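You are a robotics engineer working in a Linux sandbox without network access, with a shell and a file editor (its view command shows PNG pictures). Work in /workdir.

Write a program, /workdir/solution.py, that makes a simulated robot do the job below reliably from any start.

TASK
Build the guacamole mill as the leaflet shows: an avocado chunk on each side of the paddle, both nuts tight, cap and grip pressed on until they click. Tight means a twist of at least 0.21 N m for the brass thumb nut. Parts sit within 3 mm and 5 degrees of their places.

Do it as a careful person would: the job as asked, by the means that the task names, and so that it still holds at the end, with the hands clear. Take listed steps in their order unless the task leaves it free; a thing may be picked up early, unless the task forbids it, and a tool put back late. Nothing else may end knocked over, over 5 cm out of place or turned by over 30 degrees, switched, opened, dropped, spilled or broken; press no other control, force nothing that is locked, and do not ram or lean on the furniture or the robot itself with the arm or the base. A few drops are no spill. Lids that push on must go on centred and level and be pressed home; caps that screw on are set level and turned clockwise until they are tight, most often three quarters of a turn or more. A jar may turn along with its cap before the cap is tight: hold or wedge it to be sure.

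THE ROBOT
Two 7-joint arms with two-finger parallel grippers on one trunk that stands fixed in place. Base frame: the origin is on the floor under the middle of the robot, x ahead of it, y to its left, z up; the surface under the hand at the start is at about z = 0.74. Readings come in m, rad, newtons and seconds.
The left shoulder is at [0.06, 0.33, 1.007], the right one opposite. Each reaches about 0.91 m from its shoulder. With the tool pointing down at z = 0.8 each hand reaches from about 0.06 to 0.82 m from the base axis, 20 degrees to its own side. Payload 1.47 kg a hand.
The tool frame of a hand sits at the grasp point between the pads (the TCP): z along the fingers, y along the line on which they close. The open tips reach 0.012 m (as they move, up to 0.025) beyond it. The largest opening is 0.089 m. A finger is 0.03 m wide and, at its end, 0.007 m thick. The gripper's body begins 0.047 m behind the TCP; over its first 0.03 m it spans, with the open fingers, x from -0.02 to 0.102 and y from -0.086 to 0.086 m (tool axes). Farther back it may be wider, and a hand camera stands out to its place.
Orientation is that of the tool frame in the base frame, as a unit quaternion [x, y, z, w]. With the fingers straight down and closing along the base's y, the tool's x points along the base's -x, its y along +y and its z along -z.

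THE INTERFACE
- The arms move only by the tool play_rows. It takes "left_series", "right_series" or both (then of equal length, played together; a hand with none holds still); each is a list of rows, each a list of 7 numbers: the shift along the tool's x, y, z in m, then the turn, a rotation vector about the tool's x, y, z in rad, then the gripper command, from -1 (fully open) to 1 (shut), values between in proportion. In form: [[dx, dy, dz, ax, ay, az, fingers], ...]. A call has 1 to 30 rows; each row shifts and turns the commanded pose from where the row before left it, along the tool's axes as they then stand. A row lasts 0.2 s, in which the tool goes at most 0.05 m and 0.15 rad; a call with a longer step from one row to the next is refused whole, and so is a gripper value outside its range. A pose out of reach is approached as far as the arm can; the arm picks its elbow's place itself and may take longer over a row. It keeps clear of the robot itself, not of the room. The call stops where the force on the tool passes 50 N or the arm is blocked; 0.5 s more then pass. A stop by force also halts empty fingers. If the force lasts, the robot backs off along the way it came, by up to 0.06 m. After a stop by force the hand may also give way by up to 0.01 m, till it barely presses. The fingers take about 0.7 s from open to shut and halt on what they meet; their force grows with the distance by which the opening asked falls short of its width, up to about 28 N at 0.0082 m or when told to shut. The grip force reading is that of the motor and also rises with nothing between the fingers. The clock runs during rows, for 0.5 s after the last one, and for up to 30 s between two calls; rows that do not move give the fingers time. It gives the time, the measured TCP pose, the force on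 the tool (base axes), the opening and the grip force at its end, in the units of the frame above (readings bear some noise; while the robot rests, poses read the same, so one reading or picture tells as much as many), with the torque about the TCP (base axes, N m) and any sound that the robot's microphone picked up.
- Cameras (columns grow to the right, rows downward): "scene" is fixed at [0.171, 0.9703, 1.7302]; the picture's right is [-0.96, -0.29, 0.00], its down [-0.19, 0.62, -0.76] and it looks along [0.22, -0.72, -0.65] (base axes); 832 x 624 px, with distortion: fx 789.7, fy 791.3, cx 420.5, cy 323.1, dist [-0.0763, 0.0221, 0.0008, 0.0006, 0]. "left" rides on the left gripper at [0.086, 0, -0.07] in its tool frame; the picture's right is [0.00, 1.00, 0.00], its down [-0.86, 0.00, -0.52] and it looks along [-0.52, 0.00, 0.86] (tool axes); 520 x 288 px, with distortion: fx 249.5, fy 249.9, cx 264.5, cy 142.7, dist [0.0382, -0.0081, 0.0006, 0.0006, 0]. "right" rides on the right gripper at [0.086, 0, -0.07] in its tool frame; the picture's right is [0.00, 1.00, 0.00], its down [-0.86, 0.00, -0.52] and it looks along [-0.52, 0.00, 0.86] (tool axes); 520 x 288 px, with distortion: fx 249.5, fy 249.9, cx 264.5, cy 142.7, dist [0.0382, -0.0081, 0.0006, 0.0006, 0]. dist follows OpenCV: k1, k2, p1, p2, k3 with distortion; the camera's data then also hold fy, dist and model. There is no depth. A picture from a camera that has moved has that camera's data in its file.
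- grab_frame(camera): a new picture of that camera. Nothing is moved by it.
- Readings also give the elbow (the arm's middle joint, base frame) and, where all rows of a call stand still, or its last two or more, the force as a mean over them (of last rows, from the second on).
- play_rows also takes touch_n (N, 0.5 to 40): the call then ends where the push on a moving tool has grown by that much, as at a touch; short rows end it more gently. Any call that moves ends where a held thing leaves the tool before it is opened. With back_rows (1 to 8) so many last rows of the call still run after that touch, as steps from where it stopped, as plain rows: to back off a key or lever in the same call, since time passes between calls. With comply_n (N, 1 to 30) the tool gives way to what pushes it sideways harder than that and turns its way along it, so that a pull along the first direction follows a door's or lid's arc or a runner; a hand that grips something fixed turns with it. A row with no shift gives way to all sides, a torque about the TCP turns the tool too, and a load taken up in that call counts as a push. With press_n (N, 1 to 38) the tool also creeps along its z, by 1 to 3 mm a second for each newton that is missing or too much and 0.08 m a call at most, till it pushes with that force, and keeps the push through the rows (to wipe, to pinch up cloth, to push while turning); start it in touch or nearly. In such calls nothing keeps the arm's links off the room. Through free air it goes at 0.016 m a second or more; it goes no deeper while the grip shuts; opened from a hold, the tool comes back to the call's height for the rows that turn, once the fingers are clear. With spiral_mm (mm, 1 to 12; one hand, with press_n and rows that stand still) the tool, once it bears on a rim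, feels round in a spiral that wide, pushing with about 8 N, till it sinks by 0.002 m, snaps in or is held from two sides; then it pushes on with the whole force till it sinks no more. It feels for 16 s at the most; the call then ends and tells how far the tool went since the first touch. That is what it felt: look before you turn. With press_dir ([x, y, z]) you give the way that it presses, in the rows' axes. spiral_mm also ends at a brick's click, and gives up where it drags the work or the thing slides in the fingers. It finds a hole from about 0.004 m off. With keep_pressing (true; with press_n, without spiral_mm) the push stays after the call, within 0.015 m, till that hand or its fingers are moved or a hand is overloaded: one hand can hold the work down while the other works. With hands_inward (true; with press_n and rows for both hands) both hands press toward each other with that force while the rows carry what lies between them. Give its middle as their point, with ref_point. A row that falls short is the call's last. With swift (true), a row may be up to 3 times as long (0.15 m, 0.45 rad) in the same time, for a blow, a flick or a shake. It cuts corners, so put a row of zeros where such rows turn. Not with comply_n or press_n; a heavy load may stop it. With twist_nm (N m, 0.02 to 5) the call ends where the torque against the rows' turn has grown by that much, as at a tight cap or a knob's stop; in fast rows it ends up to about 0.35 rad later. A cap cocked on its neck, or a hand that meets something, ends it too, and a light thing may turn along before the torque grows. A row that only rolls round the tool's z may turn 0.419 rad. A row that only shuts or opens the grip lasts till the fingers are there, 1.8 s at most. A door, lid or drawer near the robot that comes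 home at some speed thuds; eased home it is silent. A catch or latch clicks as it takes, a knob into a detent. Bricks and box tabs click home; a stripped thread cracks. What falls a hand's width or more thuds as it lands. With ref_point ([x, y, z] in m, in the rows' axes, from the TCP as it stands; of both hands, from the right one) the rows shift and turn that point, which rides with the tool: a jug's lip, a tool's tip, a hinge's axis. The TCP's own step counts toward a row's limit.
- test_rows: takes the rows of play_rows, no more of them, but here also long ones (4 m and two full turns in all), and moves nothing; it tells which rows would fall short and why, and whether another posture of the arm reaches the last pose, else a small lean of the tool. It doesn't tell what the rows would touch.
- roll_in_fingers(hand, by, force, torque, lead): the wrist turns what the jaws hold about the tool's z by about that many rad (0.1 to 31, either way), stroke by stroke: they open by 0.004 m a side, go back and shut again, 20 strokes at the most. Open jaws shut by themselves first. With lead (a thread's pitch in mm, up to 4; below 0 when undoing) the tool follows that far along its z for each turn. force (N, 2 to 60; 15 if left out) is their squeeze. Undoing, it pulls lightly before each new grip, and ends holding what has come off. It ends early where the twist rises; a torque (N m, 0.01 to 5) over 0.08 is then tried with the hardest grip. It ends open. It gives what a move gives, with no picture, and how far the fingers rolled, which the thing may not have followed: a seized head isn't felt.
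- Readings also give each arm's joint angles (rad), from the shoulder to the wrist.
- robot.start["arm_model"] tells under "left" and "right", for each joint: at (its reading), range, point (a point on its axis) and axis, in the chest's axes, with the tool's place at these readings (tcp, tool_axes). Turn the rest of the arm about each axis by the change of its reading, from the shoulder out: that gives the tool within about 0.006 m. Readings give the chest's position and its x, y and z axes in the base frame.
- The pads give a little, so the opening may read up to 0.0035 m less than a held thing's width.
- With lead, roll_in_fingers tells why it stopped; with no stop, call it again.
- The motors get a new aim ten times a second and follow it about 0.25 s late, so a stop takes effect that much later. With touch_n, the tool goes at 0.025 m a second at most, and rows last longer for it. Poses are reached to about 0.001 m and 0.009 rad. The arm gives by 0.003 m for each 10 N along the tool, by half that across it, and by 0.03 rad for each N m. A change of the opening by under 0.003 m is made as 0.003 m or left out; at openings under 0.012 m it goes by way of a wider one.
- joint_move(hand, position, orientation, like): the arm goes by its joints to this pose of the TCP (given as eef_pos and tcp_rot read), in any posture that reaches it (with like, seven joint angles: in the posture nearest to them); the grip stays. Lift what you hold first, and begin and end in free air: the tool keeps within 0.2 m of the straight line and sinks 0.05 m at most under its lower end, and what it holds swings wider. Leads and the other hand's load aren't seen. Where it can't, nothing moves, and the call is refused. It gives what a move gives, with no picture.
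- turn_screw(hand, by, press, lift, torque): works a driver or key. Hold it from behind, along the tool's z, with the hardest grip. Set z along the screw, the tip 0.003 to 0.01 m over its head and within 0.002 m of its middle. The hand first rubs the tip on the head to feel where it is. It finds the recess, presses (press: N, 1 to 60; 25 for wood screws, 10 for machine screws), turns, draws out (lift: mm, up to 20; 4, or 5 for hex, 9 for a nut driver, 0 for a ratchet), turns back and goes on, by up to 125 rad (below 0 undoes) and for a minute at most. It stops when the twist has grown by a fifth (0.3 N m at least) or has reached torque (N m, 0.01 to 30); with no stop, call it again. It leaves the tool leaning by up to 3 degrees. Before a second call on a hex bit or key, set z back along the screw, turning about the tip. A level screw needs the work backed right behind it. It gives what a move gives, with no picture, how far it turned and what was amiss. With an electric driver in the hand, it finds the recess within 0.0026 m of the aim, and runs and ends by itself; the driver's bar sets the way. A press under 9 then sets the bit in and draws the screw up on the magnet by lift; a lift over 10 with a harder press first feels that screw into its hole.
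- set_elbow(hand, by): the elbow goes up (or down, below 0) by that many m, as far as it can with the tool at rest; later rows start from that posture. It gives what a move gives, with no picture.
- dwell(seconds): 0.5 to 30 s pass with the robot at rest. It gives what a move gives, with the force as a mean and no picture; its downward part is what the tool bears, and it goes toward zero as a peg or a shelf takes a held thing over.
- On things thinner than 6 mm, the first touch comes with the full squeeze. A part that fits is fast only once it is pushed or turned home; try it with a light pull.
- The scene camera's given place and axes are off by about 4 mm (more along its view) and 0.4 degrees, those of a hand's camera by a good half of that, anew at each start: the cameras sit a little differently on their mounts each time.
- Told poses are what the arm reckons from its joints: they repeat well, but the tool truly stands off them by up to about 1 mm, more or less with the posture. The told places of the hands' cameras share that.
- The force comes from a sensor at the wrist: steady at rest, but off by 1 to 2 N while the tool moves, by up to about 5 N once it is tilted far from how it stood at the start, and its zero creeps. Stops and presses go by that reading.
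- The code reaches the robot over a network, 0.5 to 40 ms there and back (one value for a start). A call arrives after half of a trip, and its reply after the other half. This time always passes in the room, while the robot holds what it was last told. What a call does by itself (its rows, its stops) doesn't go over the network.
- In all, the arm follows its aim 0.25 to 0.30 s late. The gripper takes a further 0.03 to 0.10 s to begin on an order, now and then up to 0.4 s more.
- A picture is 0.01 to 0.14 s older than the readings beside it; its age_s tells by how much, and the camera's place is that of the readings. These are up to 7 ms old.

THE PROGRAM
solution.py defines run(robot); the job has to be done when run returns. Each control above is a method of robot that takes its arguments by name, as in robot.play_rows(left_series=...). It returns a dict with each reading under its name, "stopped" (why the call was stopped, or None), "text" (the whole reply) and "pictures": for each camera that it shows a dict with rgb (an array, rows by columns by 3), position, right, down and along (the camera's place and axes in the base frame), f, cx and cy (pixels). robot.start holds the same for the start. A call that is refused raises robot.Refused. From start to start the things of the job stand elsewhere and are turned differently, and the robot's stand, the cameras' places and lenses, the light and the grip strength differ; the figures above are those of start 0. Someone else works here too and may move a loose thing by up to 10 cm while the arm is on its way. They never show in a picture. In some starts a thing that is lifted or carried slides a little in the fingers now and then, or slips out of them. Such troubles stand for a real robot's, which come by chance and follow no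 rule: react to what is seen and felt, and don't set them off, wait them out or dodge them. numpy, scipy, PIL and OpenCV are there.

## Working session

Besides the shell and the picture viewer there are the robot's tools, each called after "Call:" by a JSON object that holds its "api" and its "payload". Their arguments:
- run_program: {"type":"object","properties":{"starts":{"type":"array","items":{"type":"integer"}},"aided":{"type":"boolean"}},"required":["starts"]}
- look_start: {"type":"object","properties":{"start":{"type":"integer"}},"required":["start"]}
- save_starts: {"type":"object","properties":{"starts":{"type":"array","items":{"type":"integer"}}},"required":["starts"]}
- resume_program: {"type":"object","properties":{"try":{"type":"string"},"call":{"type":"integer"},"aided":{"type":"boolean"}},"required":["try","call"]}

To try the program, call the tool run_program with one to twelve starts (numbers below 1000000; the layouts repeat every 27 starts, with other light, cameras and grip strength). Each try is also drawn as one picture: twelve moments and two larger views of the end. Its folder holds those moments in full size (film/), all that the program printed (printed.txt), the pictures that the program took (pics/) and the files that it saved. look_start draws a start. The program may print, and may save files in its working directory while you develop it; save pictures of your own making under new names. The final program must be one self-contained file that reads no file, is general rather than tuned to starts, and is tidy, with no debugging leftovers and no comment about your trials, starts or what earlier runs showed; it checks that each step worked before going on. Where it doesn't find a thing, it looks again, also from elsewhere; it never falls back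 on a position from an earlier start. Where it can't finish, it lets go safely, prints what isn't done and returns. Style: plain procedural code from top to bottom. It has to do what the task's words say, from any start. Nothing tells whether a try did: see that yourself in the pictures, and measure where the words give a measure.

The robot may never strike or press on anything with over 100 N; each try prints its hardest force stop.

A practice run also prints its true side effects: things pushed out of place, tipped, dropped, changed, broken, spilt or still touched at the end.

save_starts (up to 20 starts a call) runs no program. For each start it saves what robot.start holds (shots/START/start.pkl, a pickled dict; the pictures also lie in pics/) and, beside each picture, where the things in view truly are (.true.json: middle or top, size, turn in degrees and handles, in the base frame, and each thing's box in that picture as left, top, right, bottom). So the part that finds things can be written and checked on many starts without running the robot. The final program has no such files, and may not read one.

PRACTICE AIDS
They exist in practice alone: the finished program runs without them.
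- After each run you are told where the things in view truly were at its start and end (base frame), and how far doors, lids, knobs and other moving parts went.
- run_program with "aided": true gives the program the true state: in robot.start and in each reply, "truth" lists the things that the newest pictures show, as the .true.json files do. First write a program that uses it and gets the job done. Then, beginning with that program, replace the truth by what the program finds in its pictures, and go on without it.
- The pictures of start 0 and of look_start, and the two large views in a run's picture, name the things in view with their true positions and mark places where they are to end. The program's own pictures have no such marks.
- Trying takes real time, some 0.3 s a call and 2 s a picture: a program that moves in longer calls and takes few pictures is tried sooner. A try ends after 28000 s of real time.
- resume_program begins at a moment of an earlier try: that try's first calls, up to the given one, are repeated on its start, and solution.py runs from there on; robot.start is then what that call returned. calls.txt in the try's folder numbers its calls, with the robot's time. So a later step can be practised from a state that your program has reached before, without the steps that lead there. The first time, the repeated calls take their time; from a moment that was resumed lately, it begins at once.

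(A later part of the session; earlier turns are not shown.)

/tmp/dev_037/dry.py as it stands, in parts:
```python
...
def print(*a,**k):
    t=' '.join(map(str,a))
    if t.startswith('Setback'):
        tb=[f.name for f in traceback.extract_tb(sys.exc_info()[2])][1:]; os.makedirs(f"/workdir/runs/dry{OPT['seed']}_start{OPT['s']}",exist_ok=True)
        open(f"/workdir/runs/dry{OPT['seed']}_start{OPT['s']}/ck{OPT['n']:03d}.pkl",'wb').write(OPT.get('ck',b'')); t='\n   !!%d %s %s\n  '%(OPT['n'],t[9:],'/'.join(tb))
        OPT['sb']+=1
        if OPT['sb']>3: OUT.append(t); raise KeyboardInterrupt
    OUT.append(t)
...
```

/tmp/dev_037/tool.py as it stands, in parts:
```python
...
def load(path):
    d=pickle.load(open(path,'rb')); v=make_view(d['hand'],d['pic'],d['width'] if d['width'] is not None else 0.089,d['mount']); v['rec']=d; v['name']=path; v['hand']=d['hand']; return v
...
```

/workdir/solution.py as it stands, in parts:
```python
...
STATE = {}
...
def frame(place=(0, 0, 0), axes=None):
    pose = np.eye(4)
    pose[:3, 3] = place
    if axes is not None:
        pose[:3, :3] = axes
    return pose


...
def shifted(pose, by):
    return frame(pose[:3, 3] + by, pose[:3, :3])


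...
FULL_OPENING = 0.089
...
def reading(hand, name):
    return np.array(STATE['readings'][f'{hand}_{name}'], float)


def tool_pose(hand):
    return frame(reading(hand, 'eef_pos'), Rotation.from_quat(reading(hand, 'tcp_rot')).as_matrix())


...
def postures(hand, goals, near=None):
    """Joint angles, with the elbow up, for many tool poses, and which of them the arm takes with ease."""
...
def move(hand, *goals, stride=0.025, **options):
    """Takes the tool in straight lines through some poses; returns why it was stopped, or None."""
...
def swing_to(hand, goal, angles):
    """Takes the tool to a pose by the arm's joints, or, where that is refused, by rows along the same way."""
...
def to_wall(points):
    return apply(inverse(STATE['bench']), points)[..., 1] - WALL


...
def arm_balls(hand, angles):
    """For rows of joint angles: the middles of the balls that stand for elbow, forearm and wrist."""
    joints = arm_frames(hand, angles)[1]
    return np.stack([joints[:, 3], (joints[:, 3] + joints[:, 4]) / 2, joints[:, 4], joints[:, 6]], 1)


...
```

```bash
cd /workdir; cat /tmp/fb.py /tmp/p415.py /tmp/lastp2.py; cat dev/dry.py; cat dev/dbg.py; ls runs/037_start420; ls shots | tr '\n' ' '
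```

```text
# replay of perception on the pictures of a final-build run
exec(open('/workdir/dev/z.py').read())
from PIL import Image
def pics(run,a=1,b=9999):
    fs=[(int(os.path.basename(f).split('_')[0]),f) for f in glob.glob(f'/workdir/runs/{run}/pics/*.png')]
    return [(n,f) for n,f in sorted(fs) if a<=n<=b and 'scene' not in f]
def pv(f,w=0.089):
    h=f[:-4].split('_')[-1]; d=json.load(open(f[:-4]+'.json')); d['rgb']=np.array(Image.open(f).convert('RGB'))
    v=make_view(h,d,w,STATE['mount'][h]); v['name']=f; v['rec']={'tag':''}; return v
def stock(run,verbose=True):
    global find_base,survey
    s=int(run.split('start')[1]); get_ready(Fake(s)); STATE.pop('bench',None)
    st=STATE['robot'].start['pictures']
    vs=[make_view(h,st[h],FULL_OPENING,STATE['mount'][h]) for h in HANDS]
    P=pics(run); k=0
    while 'bench' not in STATE:
        vs.append(pv(P[k][1])); k+=1
        for part in sort_out(sightings('base', vs) + sightings('deck', vs), []):
            if part['kind'] == 'base' and part['score'] > 0.5:
                part.update(pose=part['pose'] @ frame(axes=turn(Z * np.pi * (part['pose'][0, 0] < 0))), placed=True)
                STATE['parts'], STATE['bench'] = [part], part['pose']; break
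    n=sum(postures(hand,[overhead(apply(STATE['bench'],[x,y,0.39]),hd)])[1][0] for hand,x,y,hd in LOOKOUTS)
    first=vs[2:]; rest=[pv(f) for _,f in P[k:k+n]]
    fb,sv=find_base,survey
    find_base=lambda:first; survey=lambda:rest
    take_stock(); find_base,survey=fb,sv
    if verbose:
        for p in STATE['parts']: print('%-13s'%p['kind'],p['placed'],middle_of(p),'lean %.0f hd %.0f'%(lean_of(p['pose']),np.degrees(heading_of(p['pose']))),round(p['score'],2))
    return first+rest
exec(open('/tmp/fb.py').read())
run=sys.argv[1]; get_ready(Fake(int(run.split('start')[1])%27))
P=pics(run,int(sys.argv[2]),int(sys.argv[3]))
tile([show(pv(f),float(sys.argv[4])) for n,f in P])
import sys,glob,cv2,numpy as np
ims=[]
for s in sys.argv[1:]:
    f=sorted(glob.glob(f'/workdir/runs/{s}/pics/*_[lr]*.png'),key=lambda f:int(f.split('/')[-1].split('_')[0]))[-1]
    im=cv2.imread(f); im=(255*(im/255.)**0.8).astype(np.uint8)[40:240,110:410]; im=cv2.resize(im,None,fx=1.55,fy=1.55,interpolation=cv2.INTER_CUBIC)
    cv2.putText(im,s+' '+f.split('/')[-1],(3,14),0,0.5,(0,0,255),1); ims.append(im)
while len(ims)%4: ims.append(ims[0]*0)
cv2.imwrite('/workdir/m.png',np.vstack([np.hstack(ims[i:i+4]) for i in range(0,len(ims),4)]))
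# kinematic dry run of the whole job with perfect sight:  dry.py layout[:seed[:shove]] ...
exec(open('/workdir/dev/tool.py').read())
import time,copy,traceback
COSTS=[(g,g['cost']) for G in (GRIPS,ROUGH_GRIPS) for L in G.values() for g in L]
OUT=[]; RNG=np.random.default_rng(0); OPT={}
def real_scene(run):
    run,*at_ck=run.split('@')
    L=open(f'/workdir/runs/{run}/log.txt').read(); import re
    m=re.search(r'surveyed checkpoint (\d+)',L) or re.search(r'checkpoint (\d+)',L)
    d=pickle.load(open(f'/workdir/runs/{run}/ck{int((at_ck or m.groups())[0]):03d}.pkl','rb'))
    STATE['bench'],STATE['battens'],STATE['parts']=d['bench'],d['battens'],d['parts']
    _,x,y,h=eval(open('/workdir/dev/leaflets.txt').read())[OPT['s']]; placed('leaflet')[0]['pose']=STATE['bench']@frame([x,y,TABLE_TOP-BOARD_TOP],turn(Z*np.radians(h)))
    for p in loose():
        if p['score']<=SURE: OUT.append('(weak %s)'%p['kind'])
        p['score']=1; p.pop('askew',None)
        if OPT['seed']: p['pose']=shifted(p['pose'],[*RNG.normal(0,0.0006,2),0])
    if len(at_ck)>1:
        p=loose(at_ck[1])[0]; tree=cKDTree(obstacles(p)[:,:2])
        while 1:
            c=apply(STATE['bench'],[RNG.uniform(-.22,.2),RNG.uniform(-.48,.2),0])
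            if tree.query(c[:2])[0]>0.02 and abs(off_board(c))>0.016 and np.abs(apply(inverse(STATE['bench']),c)[:2]/[.09,.13]).max()>1: break
        p['pose']=resting(p['kind'],c,RNG.uniform(0,7),int(at_ck[2]),float(ground(c))); OUT.append('[at %s]'%apply(inverse(STATE['bench']),c).round(2)[:2])
    for k in PLACES:
        while sum(p['kind']==k for p in STATE['parts'])<KINDS[k]['count']:
            OUT.append('(no %s)'%k); q={'kind':k,'pose':resting(k,apply(STATE['bench'],[-0.15,-0.25,0]),0,0,BOARD_TOP),'placed':False,'score':1}; STATE['parts'].append(q); shove(q,0.05,0.3)
def scene(s):
    if OPT.get('run'): return real_scene(OPT['run'])
    P=[]; T=alltruth(s)
    STATE['bench']=[true_pose(t)[1] for t in T if t['name']=='mill base'][0]; STATE['bench'][2,3]=BOARD_TOP
    if STATE['bench'][0,0]<0: STATE['bench']=STATE['bench']@frame(axes=turn(Z*np.pi))
    for t in T:
        k,p=true_pose(t)
        if k=='leaflet' or any(q['kind']==k and np.linalg.norm(middle_of(q)[:2]-t['centre'][:2])<0.008 for q in P): continue
        if k=='base': p=STATE['bench'].copy()
        elif 80<t['tilt']<100: p=resting(k,np.array(t['centre']),np.radians(t['yaw']+180*RNG.integers(2)),90,float(ground(np.array(t['centre']))))
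        elif t['tilt']>1:
            C=[resting(k,np.array(t['centre']),h,t['tilt'],TABLE_TOP) for h in np.arange(24)*np.pi/12]
            p=min(C,key=lambda c:-off_board(apply(c,KINDS[k]['middle']+Z*0.05)))
        else: p[2,3]=min([0.752,0.761,0.74],key=lambda z:abs(z-p[2,3]))
        if k!='base' and OPT['seed']: p=shifted(p,[*RNG.normal(0,0.0005,2),0])
        P.append({'kind':k,'pose':p,'placed':k=='base','score':1})
    STATE['parts']=P
    for p in P:
        length, spots = BATTENS.get(p['kind'], (0, ()))
        STATE['battens'] += [apply(shifted(p['pose'], Z * (BOARD_TOP - p['pose'][2, 3])), slab(length, 12, 0, 9, y=y, spacing=3)) for y in spots]
    P.append({'kind':'leaflet','pose':STATE['bench']@frame([0.17,0.02,-0.012]),'placed':True,'score':1})
    for k in PLACES:
        while sum(p['kind']==k for p in P)<KINDS[k]['count']:
            OUT.append('(no %s)'%k); q={'kind':k,'pose':resting(k,apply(STATE['bench'],[-0.15,-0.25,0]),0,0,BOARD_TOP),'placed':False,'score':1}; P.append(q); shove(q,0.05,0.3)
def shove(part,lo=0.05,hi=0.1):
    group=[p for p in STATE['parts'] if p['placed'] and p['kind']!='leaflet'] if part['placed'] else [part]
    tree=cKDTree(np.vstack([apply(STATE['bench'],FIXTURES),*STATE['battens']*(part['kind'] not in BATTENS),*[body_of(p) for p in STATE['parts'] if not any(p is g for g in group)]]))
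    for _ in range(200):
        a=RNG.uniform(0,7); c=middle_of(part); new=nudged(part['pose'],c,np.eye(3),[*(RNG.uniform(lo,hi)*np.array([np.cos(a),np.sin(a)])),0,0,0,RNG.uniform(-.4,.4)])
        ch=new@inverse(part['pose']); pts=np.vstack([apply(ch,body_of(g)) for g in group])
        if tree.query(pts)[0].min()>0.008 and off_board(apply(new,KINDS[part['kind']]['middle']))<-0.03:
            for g in group: g['pose']=ch@g['pose']
            if part['kind'] in BATTENS and not part['placed']: part['pose'][2,3]=BOARD_TOP+0.009
            OUT.append('[shove %s %s]'%(part['kind'],(1000*(new-inverse(ch)@new)[:2,3]).astype(int))); return
class Dry(Fake):
    def __init__(s,n):
        Fake.__init__(s,n); s.q={h:np.array(s.start[h+'_joint angles']) for h in HANDS}; s.w={h:0.089 for h in HANDS}
        s.pose={h:frame(s.start[h+'_eef_pos'],Rotation.from_quat(s.start[h+'_tcp_rot']).as_matrix()) for h in HANDS}
    def to(s,h,pose,near):
        q,_=postures(h,[pose],np.array(near)); miss=np.linalg.norm(arm_frames(h,q)[0][0,:3,3]-pose[:3,3])
        if miss>0.003: OUT.append('(miss %.3f)'%miss)
        s.q[h],s.pose[h]=q[0],pose
        return {'stopped':None,h+'_eef_pos':pose[:3,3],h+'_tcp_rot':Rotation.from_matrix(pose[:3,:3]).as_quat(),h+'_joint angles':q[0],h+'_width':s.w[h],h+'_gripper_force':20}
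    def play_rows(s,left_series=None,right_series=None,**o):
        h='left' if left_series else 'right'; pose=s.pose[h]
        for r in left_series or right_series: pose=pose@frame(r[:3],turn(r[3:6]))
        s.w[h]=max((1-r[6])/2*0.089,STATE['plan']['grip']['width'] if STATE['plan'] and STATE['plan']['hand']==h else 0)
        return s.to(h,pose,s.q[h])
    def joint_move(s,hand,position,orientation,like): return s.to(hand,frame(position,Rotation.from_quat(orientation).as_matrix()),like)
def calibrate(*a): return CAMERA_MOUNT
def look(hand): return {'hand':hand,'tool':tool_pose(hand)}
def notice(*a,**k): pass
def sharpest_rest(kind,spot,views): return min(loose(kind),key=lambda p:np.linalg.norm(middle_of(p)-spot))['pose']
def right_way_round(part,views): return part['pose']
def fit(kind,pose,*a,**k): return pose,1.0
def settle(kind,pose,*a,**k): return pose,1-min(abs(p['pose'][2,3]-pose[2,3]) for p in loose(kind))
def check_hold(**k): return 1.0
def measure(part,view): part['seen by']=view['hand']; return 1.0
def lower_into(seat): go(STATE['held']['hand'],tool_for(seat['pose'])); OUT[-1]+='@%d'%(seat['short']*1000) if seat['short'] else ''
def slide_down(seat,*a): go(STATE['held']['hand'],tool_for(seat['pose']))
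def fasten(seat): STATE['held']['part']['fast']=STATE['held']['part']['kind'] in ('nut','cap')
def clicked(): return True
def seen_at(kind,spot,views): return min(loose(kind),key=lambda p:np.linalg.norm(middle_of(p)-spot))
def rather_askew(kind,spot,views,part): return part
def take_stock():
    scene(OPT['s'])
    swing_to('left', PARKED['left'], postures('left', [PARKED['left']])[0][0]); g=overhead([0.5,-0.08,1.22],np.pi/2); swing_to('right',g,postures('right',[g])[0][0]); survey()
_take=take
def take(part,plan,views=()):
    OUT.append('%s%s:%s%.1f'%('' if 'place' in plan['seats'][0] else '>',part['kind'][:3],plan['hand'][0],plan['cost'])); _take(part,plan,views)
def checkpoint(kind):
    OPT['n']+=1
    d={k:v for k,v in STATE.items() if k!='robot'}; d['readings']={k:v for k,v in STATE['readings'].items() if k not in ('pictures','truth','text')}; d['start']={}
    if OPT['n'] in OPT['shoves']:
        L=[p for p in loose(kind) if p['kind']!='paddle' and not is_tipped(p['pose']) and off_board(middle_of(p))<0]; shove(L[0] if L and RNG.random()<0.6 else placed('base')[0])
    OPT['ck']=pickle.dumps(d)
def print(*a,**k):
    t=' '.join(map(str,a))
    if t.startswith('Setback'):
        tb=[f.name for f in traceback.extract_tb(sys.exc_info()[2])][1:]; os.makedirs(f"/workdir/runs/dry{OPT['seed']}_start{OPT['s']}",exist_ok=True)
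        open(f"/workdir/runs/dry{OPT['seed']}_start{OPT['s']}/ck{OPT['n']:03d}.pkl",'wb').write(OPT.get('ck',b'')); t='\n   !!%d %s %s\n  '%(OPT['n'],t[9:],'/'.join(tb))
        OPT['sb']+=1
        if OPT['sb']>3: OUT.append(t); raise KeyboardInterrupt
    OUT.append(t)
def dry(s,seed=0,shoves=0):
    global RNG
    OPT['run']=None
    if not str(s).isdigit(): OPT['run']=s; s=int(s.split('start')[1].split('@')[0])%27
    s,seed,shoves=int(s),int(seed),int(shoves)
    RNG=np.random.default_rng(s+100*seed); OUT.clear(); STATE.clear(); STATE['wood']={}; OPT.update(s=s,seed=seed,n=0,sb=0,shoves=set(RNG.integers(1,30,shoves)))
    for g,c in COSTS: g['cost']=c
    t0=time.time()
    try: run(Dry(s))
    except KeyboardInterrupt: OUT.append('GIVEN UP')
    except Exception: OUT.append(traceback.format_exc())
    sys.stdout.write('%d:%d %.0fs %s\n'%(s,seed,time.time()-t0,' '.join(OUT))); sys.stdout.flush()
if __name__=='__main__':
    for a in sys.argv[1:]: dry(*a.split(':'))


import pickle as _pk, time as _tm, base64 as _b64, zlib as _zl, traceback as _tb
np.set_printoptions(precision=4, suppress=True, linewidth=200, legacy='1.25') if np.__version__ >= '2' else np.set_printoptions(precision=4, suppress=True, linewidth=200)
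_command = command
_LOG = {'n': 0}
class _Enough(Exception): pass
_run = run
def run(robot):
    try: _run(robot)
    except _Enough: print('dev time limit', undone())
def log(*a):
    with open('log.txt', 'a') as f: print('%6.1f' % STATE['readings']['time'], *a, file=f)
def checkpoint(name):
    if 'tag' not in _LOG:
        for p in STATE['parts']: log(p['kind'], '%.2f' % p['score'], middle_of(p), '%.0f' % lean_of(p['pose']))
    _LOG['tag'] = name
    if STATE['readings']['time'] - _LOG.setdefault('t0', STATE['readings']['time']) > 2800: raise _Enough()
    d = {k: v for k, v in STATE.items() if k not in ('robot', 'readings')}
    d['readings'] = {k: v for k, v in STATE['readings'].items() if k not in ('pictures', 'truth', 'text')}
    d['start'] = {k: STATE['robot'].start[k] for k in ('arm_model', 'chest position')}
    _pk.dump(d, open('ck%03d.pkl' % _LOG['n'], 'wb')); return '===== %s checkpoint %d real %d' % (name, _LOG['n'], _tm.time() % 100000)
def peek(hand):
    look(hand)
_get_ready, _take_stock = get_ready, take_stock
def get_ready(robot):
    _LOG['resumed'] = RESUME and robot.start['time'] > 1
    restore(robot, *RESUME) if _LOG['resumed'] else _get_ready(robot)
def take_stock():
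    if not _LOG['resumed']: _take_stock()
def restore(robot, blob, n):
    d = _pk.loads(_zl.decompress(_b64.b64decode(blob)))
    robot.start.update(d.pop('start')); STATE.update({'heard': '', 'wood': {}, 'least gap': 0.0015, 'plan': None, 'failed': collections.Counter(), 'missed': {h: [] for h in HANDS}, **d}, robot=robot); _LOG['n'] = n
def command(name, **k):
    h = k.get('hand') or k.get('camera') or ('left' if 'left_series' in k else 'right')
    _LOG['n'] += 1
    try:
        r = _command(name, **k)
    except Setback as e:
        log('#%d' % _LOG['n'], name, 'REFUSED', e); raise
    if name == 'grab_frame':
        _pk.dump({'pic': r['pictures'][h], 'hand': h, 'width': STATE['readings'].get(h + '_width'), 'mount': STATE['mount'].get(h), 'truth': r.get('truth'), 'tag': _LOG.get('tag'), 'parts': STATE.get('parts'), 'held': STATE.get('held'), 'bench': STATE.get('bench'), 'battens': STATE.get('battens'), 'wood': dict(STATE['wood'])}, open('v%03d.pkl' % _LOG['n'], 'wb'))
        log('#%d' % _LOG['n'], 'look', h)
    elif name != 'dwell':
        o = {a: b for a, b in k.items() if not a.endswith('series') and a not in ('press_dir', 'hand', 'position', 'orientation', 'like')}
        extra = {a: b for a, b in r.items() if not a.startswith(('left_', 'right_', 'chest', 'left j', 'right j')) and a not in ('time', 'text', 'stopped', 'pictures', 'truth')}
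        log('#%d' % _LOG['n'], name[:4], h[0], o or '', np.array(r[h + '_eef_pos']), 'F', r[h + '_ft_force'], 'T', r[h + '_ft_torque'], 'w', r[h + '_width'], r[h + '_gripper_force'], (r['stopped'] or '').replace('the force on the tool changed by as much as was asked', 'TOUCH').split('; the commanded')[0][:200], extra or '')
    return r
calls.txt
film
film.png
pics
printed.txt
solution.py
0 1 10 11 12 13 14 15 16 17 18 19 2 20 21 22 23 24 25 26 27 28 29 3 30 31 32 33 34 35 36 37 38 39 4 410 411 414 415 416 5 55 56 58 6 60 61 62 63 64 67 69 7 70 71 73 74 75 76 77 78 79 8 9 
```

Call:
{"api": "save_starts", "payload": {"starts": [418,419,420,422,426]}}

```text
shots/418: start.pkl, pics/000_scene.true.json, pics/000_right.true.json, pics/000_left.true.json
shots/419: start.pkl, pics/000_scene.true.json, pics/000_right.true.json, pics/000_left.true.json
shots/420: start.pkl, pics/000_scene.true.json, pics/000_right.true.json, pics/000_left.true.json
shots/422: start.pkl, pics/000_scene.true.json, pics/000_right.true.json, pics/000_left.true.json
shots/426: start.pkl, pics/000_scene.true.json, pics/000_right.true.json, pics/000_left.true.json
```

```bash
cd /workdir; python3 - <<'E'
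import glob,cv2,numpy as np
ims=[]
for s,n in (('419',4),('426',4),('420',4)):
    fs=sorted(glob.glob(f'/workdir/runs/037_start{s}/pics/*_[lr]*.png'),key=lambda f:int(f.split('/')[-1].split('_')[0]))[-n:]
    for f in fs:
        im=cv2.imread(f); im=(255*(im/255.)**0.8).astype(np.uint8)
        cv2.putText(im,s+' '+f.split('/')[-1],(3,14),0,0.5,(0,0,255),1); ims.append(im)
cv2.imwrite('/workdir/m.png',np.vstack([np.hstack(ims[i:i+4]) for i in range(0,len(ims),4)]))
E
cat dev/tool.py | head -130; cat dev/z.py; ls runs/037_start420/film
```

```text
import sys,pickle,glob,json,os
for f in sorted(glob.glob('/workdir/dev/[1-7][0-9]_*.py')): exec(compile(open(f).read(),f,'exec'))
np.set_printoptions(precision=4,suppress=True,linewidth=170)
log=peek=lambda *a: None
STATE['wood']={}
def start_mount(s,h):
    st=pickle.load(open(f'/workdir/shots/{s}/start.pkl','rb'))
    return calibrate([make_view(h,st['pictures'][h],0.089,CAMERA_MOUNT)])
def oldview(run,name,s,h,w=0.089):
    return make_view(pickle.load(open(f'/workdir/runs/{run}/{name}.pkl','rb')),w,start_mount(s,h))
def rectify(v,o,a,b,ra,rb,res,grid=0.005):
    A,B=np.meshgrid(np.arange(ra[0],ra[1],res),np.arange(rb[1],rb[0],-res))
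    uv=project(v,np.array(o)+A[...,None]*np.array(a)+B[...,None]*np.array(b)).astype(np.float32)
    im=cv2.remap(v['image'],uv[...,0],uv[...,1],cv2.INTER_CUBIC)
    im=(255*(im.clip(0,255)/255)**0.8).astype(np.uint8)[:,:,::-1].copy(); ov=im.copy()
    for k in range(-60,61):
        col=(0,0,255) if k==0 else (255,0,0) if k%2==0 else (255,255,0)
        c=int(round((k*grid-ra[0])/res)); cv2.line(ov,(c,0),(c,im.shape[0]),col,1)
        c=int(round((rb[1]-k*grid)/res)); cv2.line(ov,(0,c),(im.shape[1],c),col,1)
    return cv2.addWeighted(im,0.65,ov,0.35,0)
def side(v,o,ra,rb,res,grid=0.005):
    d=unit((np.array(o)-v['eye'][:3,3])*[1,1,0]); return rectify(v,o,np.cross(d,Z),Z,ra,rb,res,grid)
def tile(ims,out='/workdir/m.png',W=1900):
    rows=[[]];x=0
    for i in ims:
        if x+i.shape[1]>W and rows[-1]: rows.append([]);x=0
        rows[-1].append(i);x+=i.shape[1]+4
    H=sum(max(i.shape[0] for i in r)+4 for r in rows);Wd=max(sum(i.shape[1]+4 for i in r) for r in rows);O=np.zeros((H,Wd,3),np.uint8);y=0
    for r in rows:
        x=0
        for i in r: O[y:y+i.shape[0],x:x+i.shape[1]]=i;x+=i.shape[1]+4
        y+=max(i.shape[0] for i in r)+4
    cv2.imwrite(out,O)
class Fake:
    class Refused(Exception): pass
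    def __init__(s,n): s.start=pickle.load(open(f'/workdir/shots/{n}/start.pkl','rb'))
def load(path):
    d=pickle.load(open(path,'rb')); v=make_view(d['hand'],d['pic'],d['width'] if d['width'] is not None else 0.089,d['mount']); v['rec']=d; v['name']=path; v['hand']=d['hand']; return v
def views(run): return [load(f) for f in sorted(glob.glob(f'/workdir/runs/{run}/v*.pkl'))]
def show(v,scale=1,text=None):
    im=cv2.resize((255*(v['image'].clip(0,255)/255)**0.8).astype(np.uint8)[:,:,::-1],None,fx=scale,fy=scale,interpolation=cv2.INTER_CUBIC).copy()
    cv2.putText(im,text or (os.path.basename(v['name'])[:4]+' '+str(v['rec']['tag'])),(3,14),0,0.5,(0,255,255),1); return im
def tri(*pairs):
    A=np.zeros((3,3));B=np.zeros(3)
    for v,px in pairs:
        d=unit(rays(v,px));M=np.eye(3)-np.outer(d,d);A+=M;B+=M@v['eye'][:3,3]
    return np.linalg.solve(A,B)
NAMES={'mill base':'base','little blue bowl':'bowl','hopper deck':'deck','steel hopper':'hopper','sieve disc':'sieve','mashing paddle':'paddle','peeled avocado chunk':'chunk','bearing bridge':'bridge','black crank':'crank','brass thumb nut':'nut','brass shaft cap':'cap','green crank grip':'grip','long spacer':'long spacer','short spacer':'short spacer','mill leaflet':'leaflet'}
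def true_pose(t):
    k=NAMES[t['name']]; b=KINDS[k]['body']; c=(b.min(0)+b.max(0))/2
    R=turn(Z*np.radians(t['yaw']+90))
    return k,frame(np.array(t['centre'])-R@c,R)
def draw(im,v,kind,pose,scale,col=(0,255,0)):
    for c,sp,px,n in contours(v,kind,pose):
        for p in px: cv2.circle(im,tuple(np.round(((p+.5)*scale-.5)*16).astype(int).tolist()),10,col,-1,cv2.LINE_AA,4)
def crop(im,v,kind,pose,scale,pad=14):
    p=project(v,apply(pose,KINDS[kind]['body'])); lo=np.maximum((p.min(0)-pad)*scale,0).astype(int); hi=np.maximum((p.max(0)+pad)*scale,1).astype(int); return im[lo[1]:hi[1],lo[0]:hi[0]].copy()
def surveys():
    out={}
    for s in (0,1,2,5,7,11,12,14):
        out[s]=[]
        for n,h in (('s0','left'),('s1','right'),('s2','right')):
            v=oldview(f'008_start{s}',n,s,h); v['truth']=pickle.load(open(f'/workdir/runs/008_start{s}/{n}.pkl','rb'))['truth']; v['name']=f'{s}{n}'; v['rec']={'tag':''}; out[s].append(v)
    return out
sys.path.insert(0,'/workdir')
def alltruth(s,V=()):
    T={}
    for f in glob.glob(f'/workdir/shots/{s%27}/pics/*.true.json'):
        for t in json.load(open(f))['things']: T[t['name'],tuple(np.round(t['centre'],2))]=t
    for v in V:
        for t in v.get('truth') or []: T[t['name'],tuple(np.round(t['centre'],2))]=t
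    return [t for t in T.values() if t['name'] in NAMES]
def compare(parts,T):
    o=''; used=set()
    for p in parts:
        b=KINDS[p['kind']]['body']; c=apply(p['pose'],(b.min(0)+b.max(0))/2)
        C=[t for t in T if NAMES[t['name']]==p['kind']]
        if not C: o+=' ?%s(%.2f,%s,L%d)'%(p['kind'],p['score'],np.round(c,3),lean_of(p['pose'])); continue
        t=min(C,key=lambda t:np.linalg.norm(c-t['centre'])); e=(c-t['centre'])*1000; used.add(id(t))
        dl=min(lean_of(p['pose']),180-lean_of(p['pose']))-min(t['tilt'],180-t['tilt'])
        if np.abs(e).max()>3.5 or abs(dl)>6 or p['score']<0.5: o+=' %s(%.2f e%s L%d/%d)'%(p['kind'],p['score'],np.round(e).astype(int),lean_of(p['pose']),t['tilt'])
    for k in KINDS:
        n=sum(p['kind']==k for p in parts)
        if n<KINDS[k]['count'] and k!='leaflet': o+=' MISSING '+k
    return o
def setup(run,s):
    STATE.pop('bench',None); get_ready(Fake(s%27)); V=views(run)
    for v in V: v['truth']=v['rec']['truth']
    p=[p for p in sort_out(sightings('base',V[:2])+sightings('deck',V[:2]),[]) if p['kind']=='base'][0]
    p.update(pose=p['pose'] @ frame(axes=turn(Z * np.pi * (p['pose'][0, 0] < 0))), placed=True)
    STATE['parts'],STATE['bench']=[p],p['pose']
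    for v in V: v.pop('clear',None)
    return V
def overlay(V,parts,scale=1.2):
    ims=[]
    for v in V:
        im=show(v,scale)
        for p in parts: draw(im,v,p['kind'],p['pose'],scale)
        ims.append(im)
    return ims
def why(hand,poses,openings,points,rise):
    poses=np.array(poses); angles,good=postures(hand,poses); above,ga=postures(hand,[shifted(p,Z*rise) for p in poses],angles); ag=arm_gaps(hand,angles,points)
    for i,p in enumerate(poses):
        B=hand_boxes(openings[0]); gs=[min(gap_to(points,shifted(p,Z*h),b[None]) for h in np.linspace(0,rise,3)) for b in B]
        print('   hd %4.0f tilt %2.0f'%(np.degrees(np.arctan2(p[1,0],p[0,0])),180-lean_of(p)),good[i],ga[i],angles[i].round(2),'dq %.2f arm %.3f head %.4f gap %.4f box %d'%(np.abs(above[i]-angles[i]).max(),ag[i],min(headroom(p[None],hand_boxes(o))[0] for o in openings),min(gs),np.argmin(gs)))
def build_to(last):
    for kind in PLACES:
        if kind==last: return
        for n in range(KINDS[kind]['count']):
            L=loose(kind)
            if L: STATE['parts']=[p for p in STATE['parts'] if p is not L[0]]
            STATE['parts'].append({'kind':kind,'pose':places(kind)[n],'placed':True,'score':1,'place':n})
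def at(run,n,start=None):
    v=load(f'/workdir/runs/{run}/v{n:03d}.pkl'); r=v['rec']
    if 'robot' not in STATE: get_ready(Fake(int(run.split('start')[1])%27))
    STATE['parts'],STATE['held']=r['parts'],r['held']; STATE['battens']=r.get('battens') or []; STATE['wood'].update(r.get('wood') or {})
    STATE['bench']=r['bench'] if r.get('bench') is not None else r['parts'][0]['pose']
    return v
def pic(run,n,scale=1.2,model=True):
    v=at(run,n); im=show(v,scale)
    if model:
        for p in STATE['parts']:
            if STATE['held'] and p is STATE['held']['part']: draw(im,v,p['kind'],v['tool']@STATE['held']['pose'],scale,(0,0,255))
            else: draw(im,v,p['kind'],p['pose'],scale)
    return im
exec(open('/workdir/dev/tool.py').read())
import re
def looks(run,a,b):
    return [int(m[1]) for m in re.finditer(r'#(\d+) look',open(f'runs/{run}/log.txt').read()) if a<=int(m[1])<=b]
def zoom(run,n,kind,scale=3,pad=30,model=True):
    v=at(run,n); im=show(v,scale); H=STATE['held']
    P=[(v['tool']@H['pose'] if H and p is H['part'] else p['pose']) for p in STATE['parts'] if p['kind']==kind]
    if model:
        for p in P: draw(im,v,kind,p,scale)
    c=crop(im,v,kind,P[0],scale,pad); cv2.putText(c,str(n),(3,14),0,0.5,(0,255,255),1); return c
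00_0s.png
01_24s.png
02_62s.png
03_100s.png
04_135s.png
05_171s.png
06_217s.png
07_269s.png
08_343s.png
09_479s.png
10_591s.png
11_722s.png
```

View /workdir/m.png

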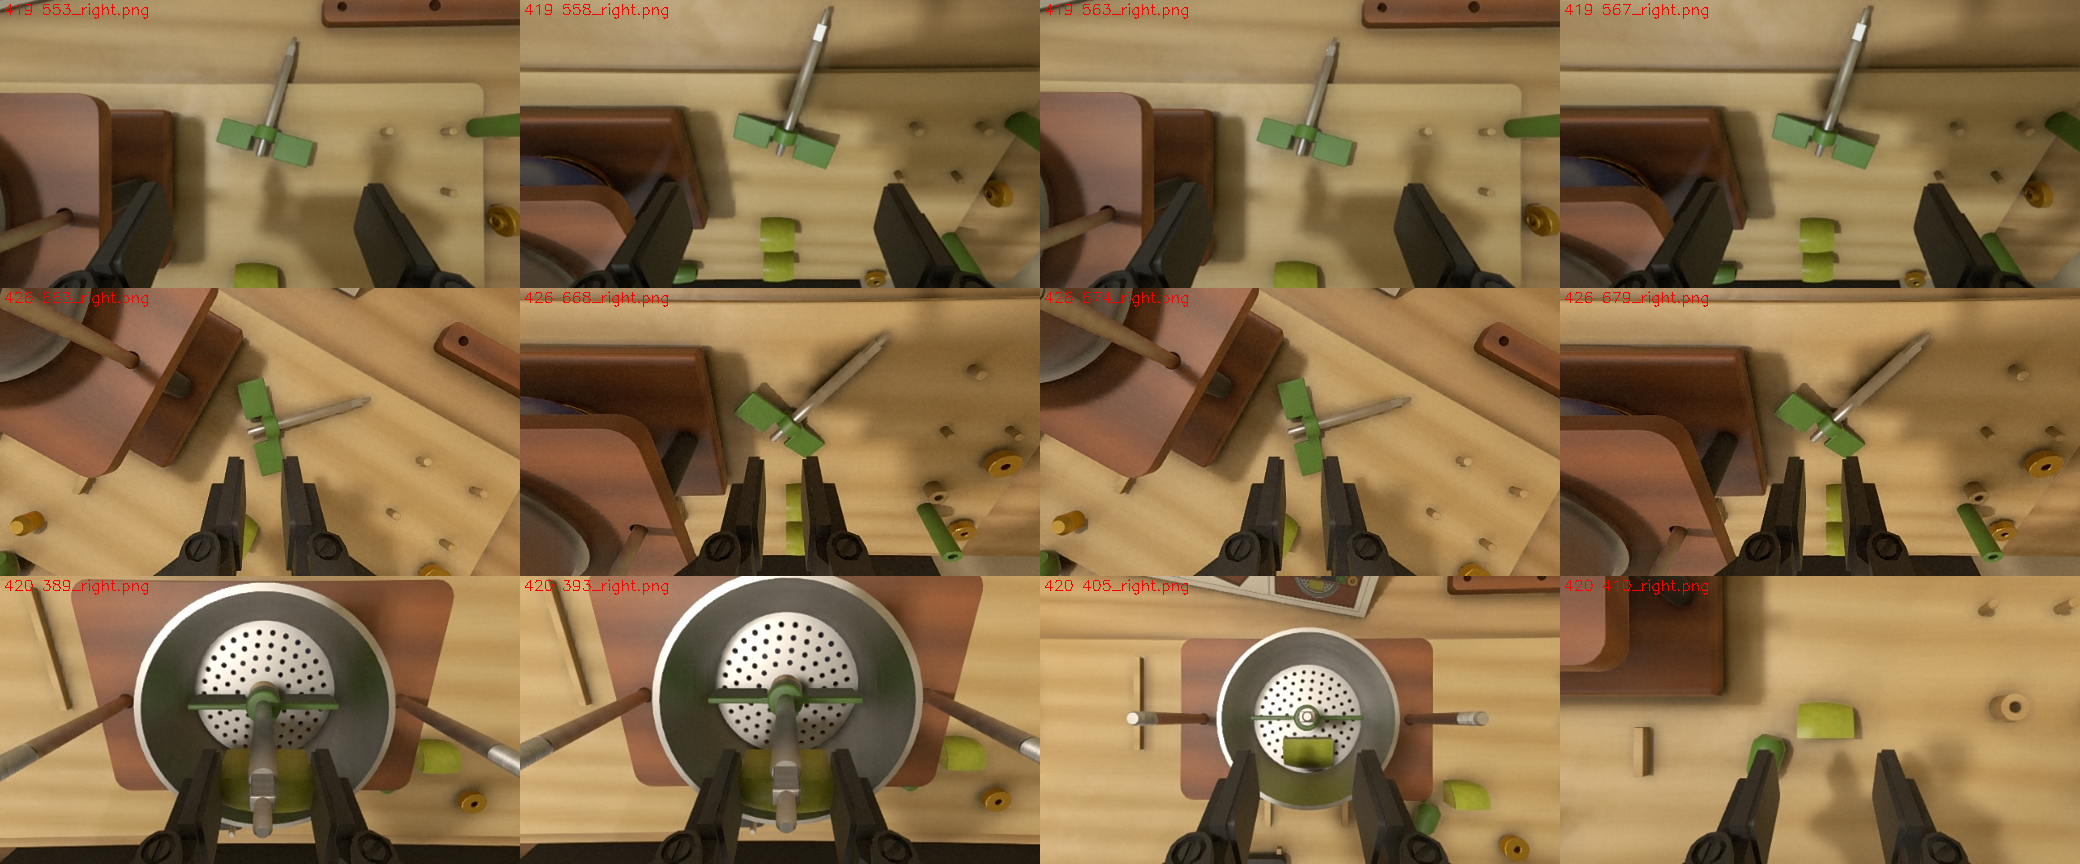

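```bash
cd /workdir; ls runs/037_start426/pics | grep png | grep -v scene | sort -n | tail -42 | tr '\n' ' '; python3 /tmp/p415.py 037_start426 470 640 0.72; grep -n "def resting" -A32 dev/50_seeing.py; grep -n "def askew_sightings" -B3 -A50 dev/50_seeing.py
```

```text
455_right.png 459_right.png 464_right.png 469_right.png 473_right.png 479_right.png 484_right.png 489_right.png 495_right.png 500_right.png 505_right.png 511_right.png 516_right.png 521_right.png 528_right.png 533_right.png 541_right.png 546_right.png 562_right.png 567_right.png 572_right.png 578_right.png 583_right.png 588_right.png 592_right.png 597_right.png 603_right.png 608_right.png 612_right.png 617_right.png 623_right.png 628_right.png 632_right.png 637_right.png 642_right.png 648_right.png 653_right.png 658_right.png 663_right.png 668_right.png 674_right.png 679_right.png 221:def resting(kind, middle, heading, lean, level):
222-    """The pose of a part with its middle over a spot and its lowest point on a level."""
223-    axes = turn(Z * heading) @ turn(Y * np.radians(lean))
224-    pose = frame(middle - axes @ KINDS[kind]['middle'], axes)
225-    return shifted(pose, Z * (level - apply(pose, KINDS[kind]['body'])[:, 2].min()))
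226-
227-
228-def is_tipped(pose):
229-    return 4 < lean_of(pose) < 80
230-
231-
232-def can_rest(kind, pose, slack=5 * MM):
233-    """Whether a part could stay so: on the board, on the table, or tipped over the board's edge."""
234-    points = apply(pose, KINDS[kind]['body'])
235-    beyond, height = off_board(points), points[:, 2] - BOARD_TOP
236-    if height.min() > -4 * MM:
237-        return off_board(apply(pose, KINDS[kind]['middle'])) < slack
238-    return beyond[height < -3 * MM].min() > -slack and (not is_tipped(pose) or np.hypot(beyond, height).min() < slack + MM)
239-
240-
241-def mosaic(views, colour, z, area):
242-    """A colour's likeness on a level plane, as the mean over some pictures, and the spots of its cells."""
243-    spots = np.stack(np.meshgrid(*[np.arange(low, high, 0.002) for low, high in np.transpose(area)], [z]), -1)[:, :, 0]
244-    total, weight = 0, 1e-3
245-    for view in views:
246-        pixels = project(view, spots)
247-        clear = sample(clear_pixels(view), pixels)
248-        total, weight = total + clear * sample(likeness(view, colour), pixels), weight + clear
249-    return np.float32(total / weight), spots
250-
251-
252-def seeds(kind, views, lean, level=BOARD_TOP - 4 * MM, area=WORK_AREA):
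253-    """The spots and headings at which the shape of a kind of part, seen from above, matches its colour, and how well."""
316-        (points[:, 2] - ground(points)).min() < 12 * MM or cKDTree(obstacles()).query(points)[0].min() < 7 * MM)
317-
318-
319:def askew_sightings(kind, views, near=None, reach=0.0):
320-    """Where a kind of part seems to be, in any pose, in pictures from several sides: on the bench, or near a spot on anything."""
321-    area = WORK_AREA
322-    if near is not None:
323-        area = near[:2] + np.outer([-1, 1], [1, 1]) * (reach + size_of(kind) / 2)
324-        views = [{**{key: view[key] for key in view if key != 'clear'}, 'sought': KINDS[kind]['colour']} for view in views]
325-    levels = TABLE_TOP + np.arange(12) * 0.02
326-    starts = [seed for level in levels for lean in (0, 90) for seed in seeds(kind, views, lean, level, area)]
327-    taken = [body_of(part) for part in STATE['parts'] if part['score'] > SURE and not part['placed']]
328-    found = []
329-    for spot, angle, _ in sorted(starts, key=lambda seed: -seed[2]):
330-        if len(found) < 4 and all(np.linalg.norm(points - spot, axis=1).min() > 0.012 for points in taken):
331-            found.append(askew_part(kind, spot, angle, views))
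332-            taken.append(spot[None])
333-    return [part for part in found
334-            if part['score'] > SURE and is_borne(part) and (near is None or np.linalg.norm(middle_of(part) - near) < reach)]
335-
336-
337-def overlap(part, other):
338-    apart = np.linalg.norm(middle_of(other) - middle_of(part))
339-    return apart < 0.017 or apart < 0.15 and min(np.linalg.norm(body_of(one) - middle_of(two), axis=1).min()
340-                                                 for one, two in ((part, other), (other, part))) < 0.008
341-
342-
343-def sort_out(found, known):
344-    """Of some sightings, the best set in which none overlaps another or a known part and no kind is too many.
345-
346-    The crank also passes for a long spacer that lies down, so a plain sighting of it keeps its name."""
347-    found = [part for part in found
348-             if not any(overlap(part, other) for other in known if other['kind'] == part['kind'] or not part.get('askew'))]
349-    found.sort(key=lambda part: -part['score'])
350-    cranks = [part for part in found if part['kind'] == 'crank' and part['score'] > PLAIN][:1]
351-    found = [part for part in found if part['kind'] != 'long spacer' or not any(overlap(part, crank) for crank in cranks)]
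352-    kinds, clash = [part['kind'] for part in found], functools.cache(lambda a, b: overlap(found[a], found[b]))
353-
354-    def greedy(order):
355-        taken = []
356-        for index in order:
357-            room = KINDS[kinds[index]]['count'] - sum(other['kind'] == kinds[index] for other in known)
358-            if sum(kinds[other] == kinds[index] for other in taken) < room and not any(clash(index, other) for other in taken):
359-                taken.append(index)
360-        return taken
361-
362-    best = greedy(range(len(found)))
363-    for first in sorted(kinds.index(kind) for kind in set(kinds)):
364-        other = greedy([first, *best, *range(len(found))])
365-        best = max(best, other, key=lambda taken: sum(found[k]['score'] - 0.3 for k in taken))
366-    return [found[index] for index in best]
```

View /workdir/m.png

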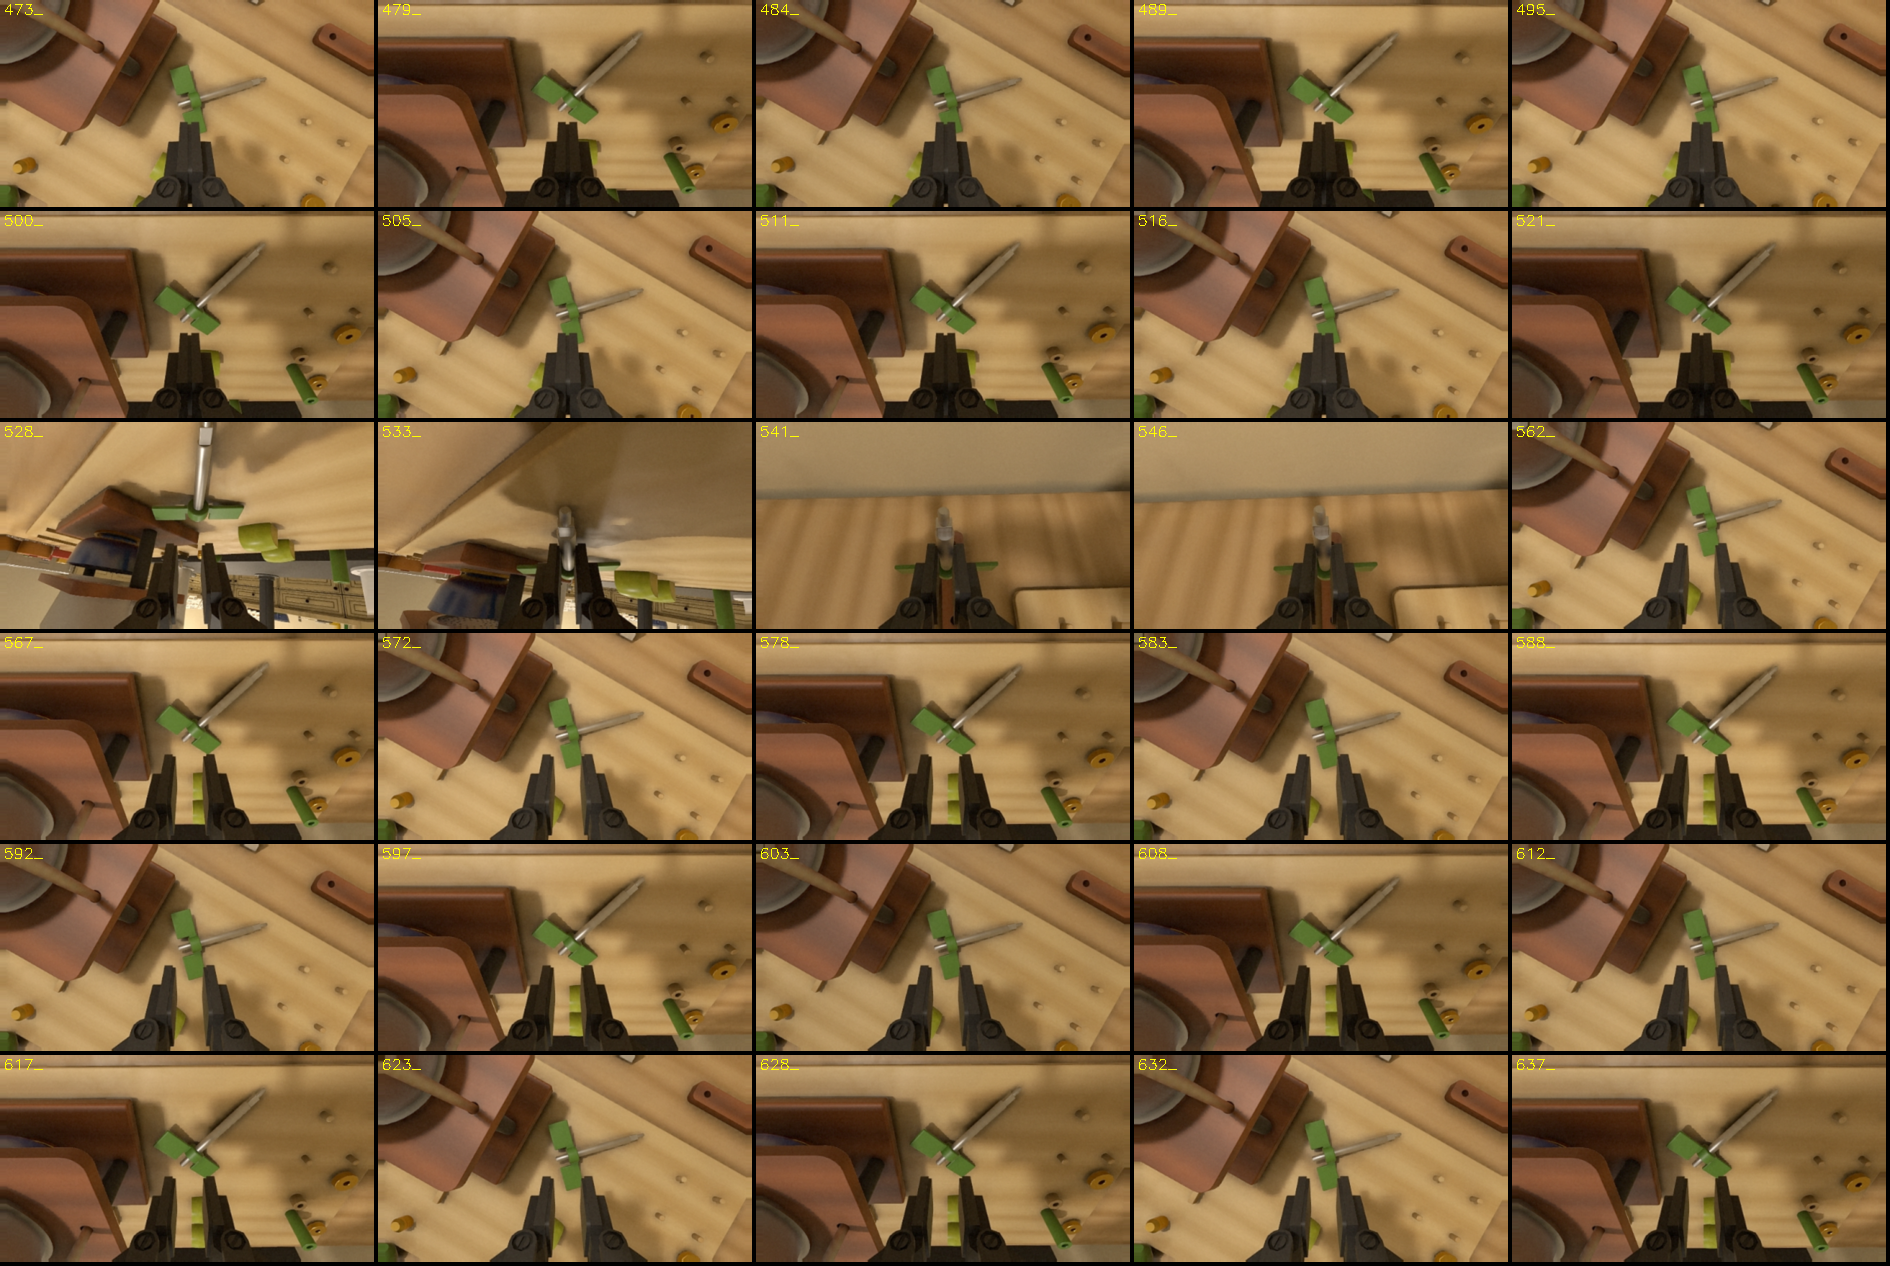

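View /workdir/runs/037_start420/film/11_722s.png

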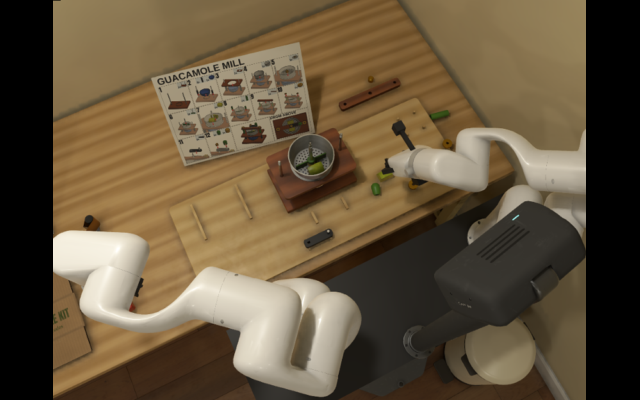

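```bash
cd /workdir; cat dev/build.sh; cat > /tmp/probe_tail.py <<'E'

def run(robot):
    import pickle,base64
    robot.start.update(pickle.loads(base64.b64decode(ARM)))
    print({k:v for k,v in robot.start.items() if k not in ('pictures','arm_model')})
    STATE.update(robot=robot, readings=dict(robot.start), heard='', aim={}, fingers={'right':1-2*robot.start['right_width']/FULL_OPENING}, missed={'right':[]})
    STATE['bench']=frame([0.465,0.05,0.752])
    h='right'; STATE['aim'][h]=tool_pose(h); far=np.array([[5,5,5.]])
    np.set_printoptions(precision=3,suppress=True,linewidth=200)
    def say(t):
        q=reading(h,'joint angles'); print(t,'tcp',tool_pose(h)[:3,3],'q',q,'elbow',reading(h,'elbow'),'wall gaps',to_wall(arm_balls(h,q[None]))[0],'model',postures(h,[tool_pose(h)])[0][0])
    say('start'); print(tool_pose(h))
    for k in range(6):
        s=move(h,shifted(STATE['aim'][h],Z*0.029),stride=0.03); say('up %s'%s)
        if s: break
    for by in (0.05,0.1):
        r=robot.set_elbow(hand=h,by=by); STATE['readings'].update(r); say('elbow %s'%r['stopped'])
    s=move(h,shifted(STATE['aim'][h],Z*0.005),stride=0.03); say('up %s'%s)
    swing_to(h,STATE['aim'][h],postures(h,[STATE['aim'][h]])[0][0]); say('swing')
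E
python3 - <<'E'
import pickle,base64,glob
st=pickle.load(open('/workdir/shots/420/start.pkl','rb'))
src=open('/tmp/solution_037.py').read()
open('/workdir/solution.py','w').write(src+'\nARM=%r\n'%base64.b64encode(pickle.dumps({k:st[k] for k in ('arm_model','chest position')},protocol=2))+open('/tmp/probe_tail.py').read())
print(st['arm_model']['right']['range'])
E
```

```text
#!/bin/bash
# usage: [CK=runs/x/ckNNN.pkl] build.sh [extra files...]   (no extras = final build)
cd /workdir; cat dev/[1-7][0-9]_*.py "$@" > solution.py
if [ $# -gt 0 ]; then python3 - <<P >> solution.py
import base64,zlib
ck="$CK"
print('\nRESUME =', (base64.b64encode(zlib.compress(open(ck,'rb').read())).decode(), int(ck[-7:-4])) if ck else None)
P
else python3 - <<'P'
import re
s=''.join(l for l in open('solution.py') if not re.match(r'\s*(log|peek)\(',l))
open('solution.py','w').write(re.sub(r'\n{4,}','\n\n\n',s))
P
fi
python3 -m py_compile solution.py && wc -l solution.py; python3 -m pyflakes solution.py 2>/dev/null
[[-3.05433, 3.05433], [-2.02458, 2.05949], [-3.05433, 3.05433], [-0.05236, 3.15905], [-3.05433, 3.05433], [-1.65806, 3.10669], [-3.05433, 3.05433]]
```

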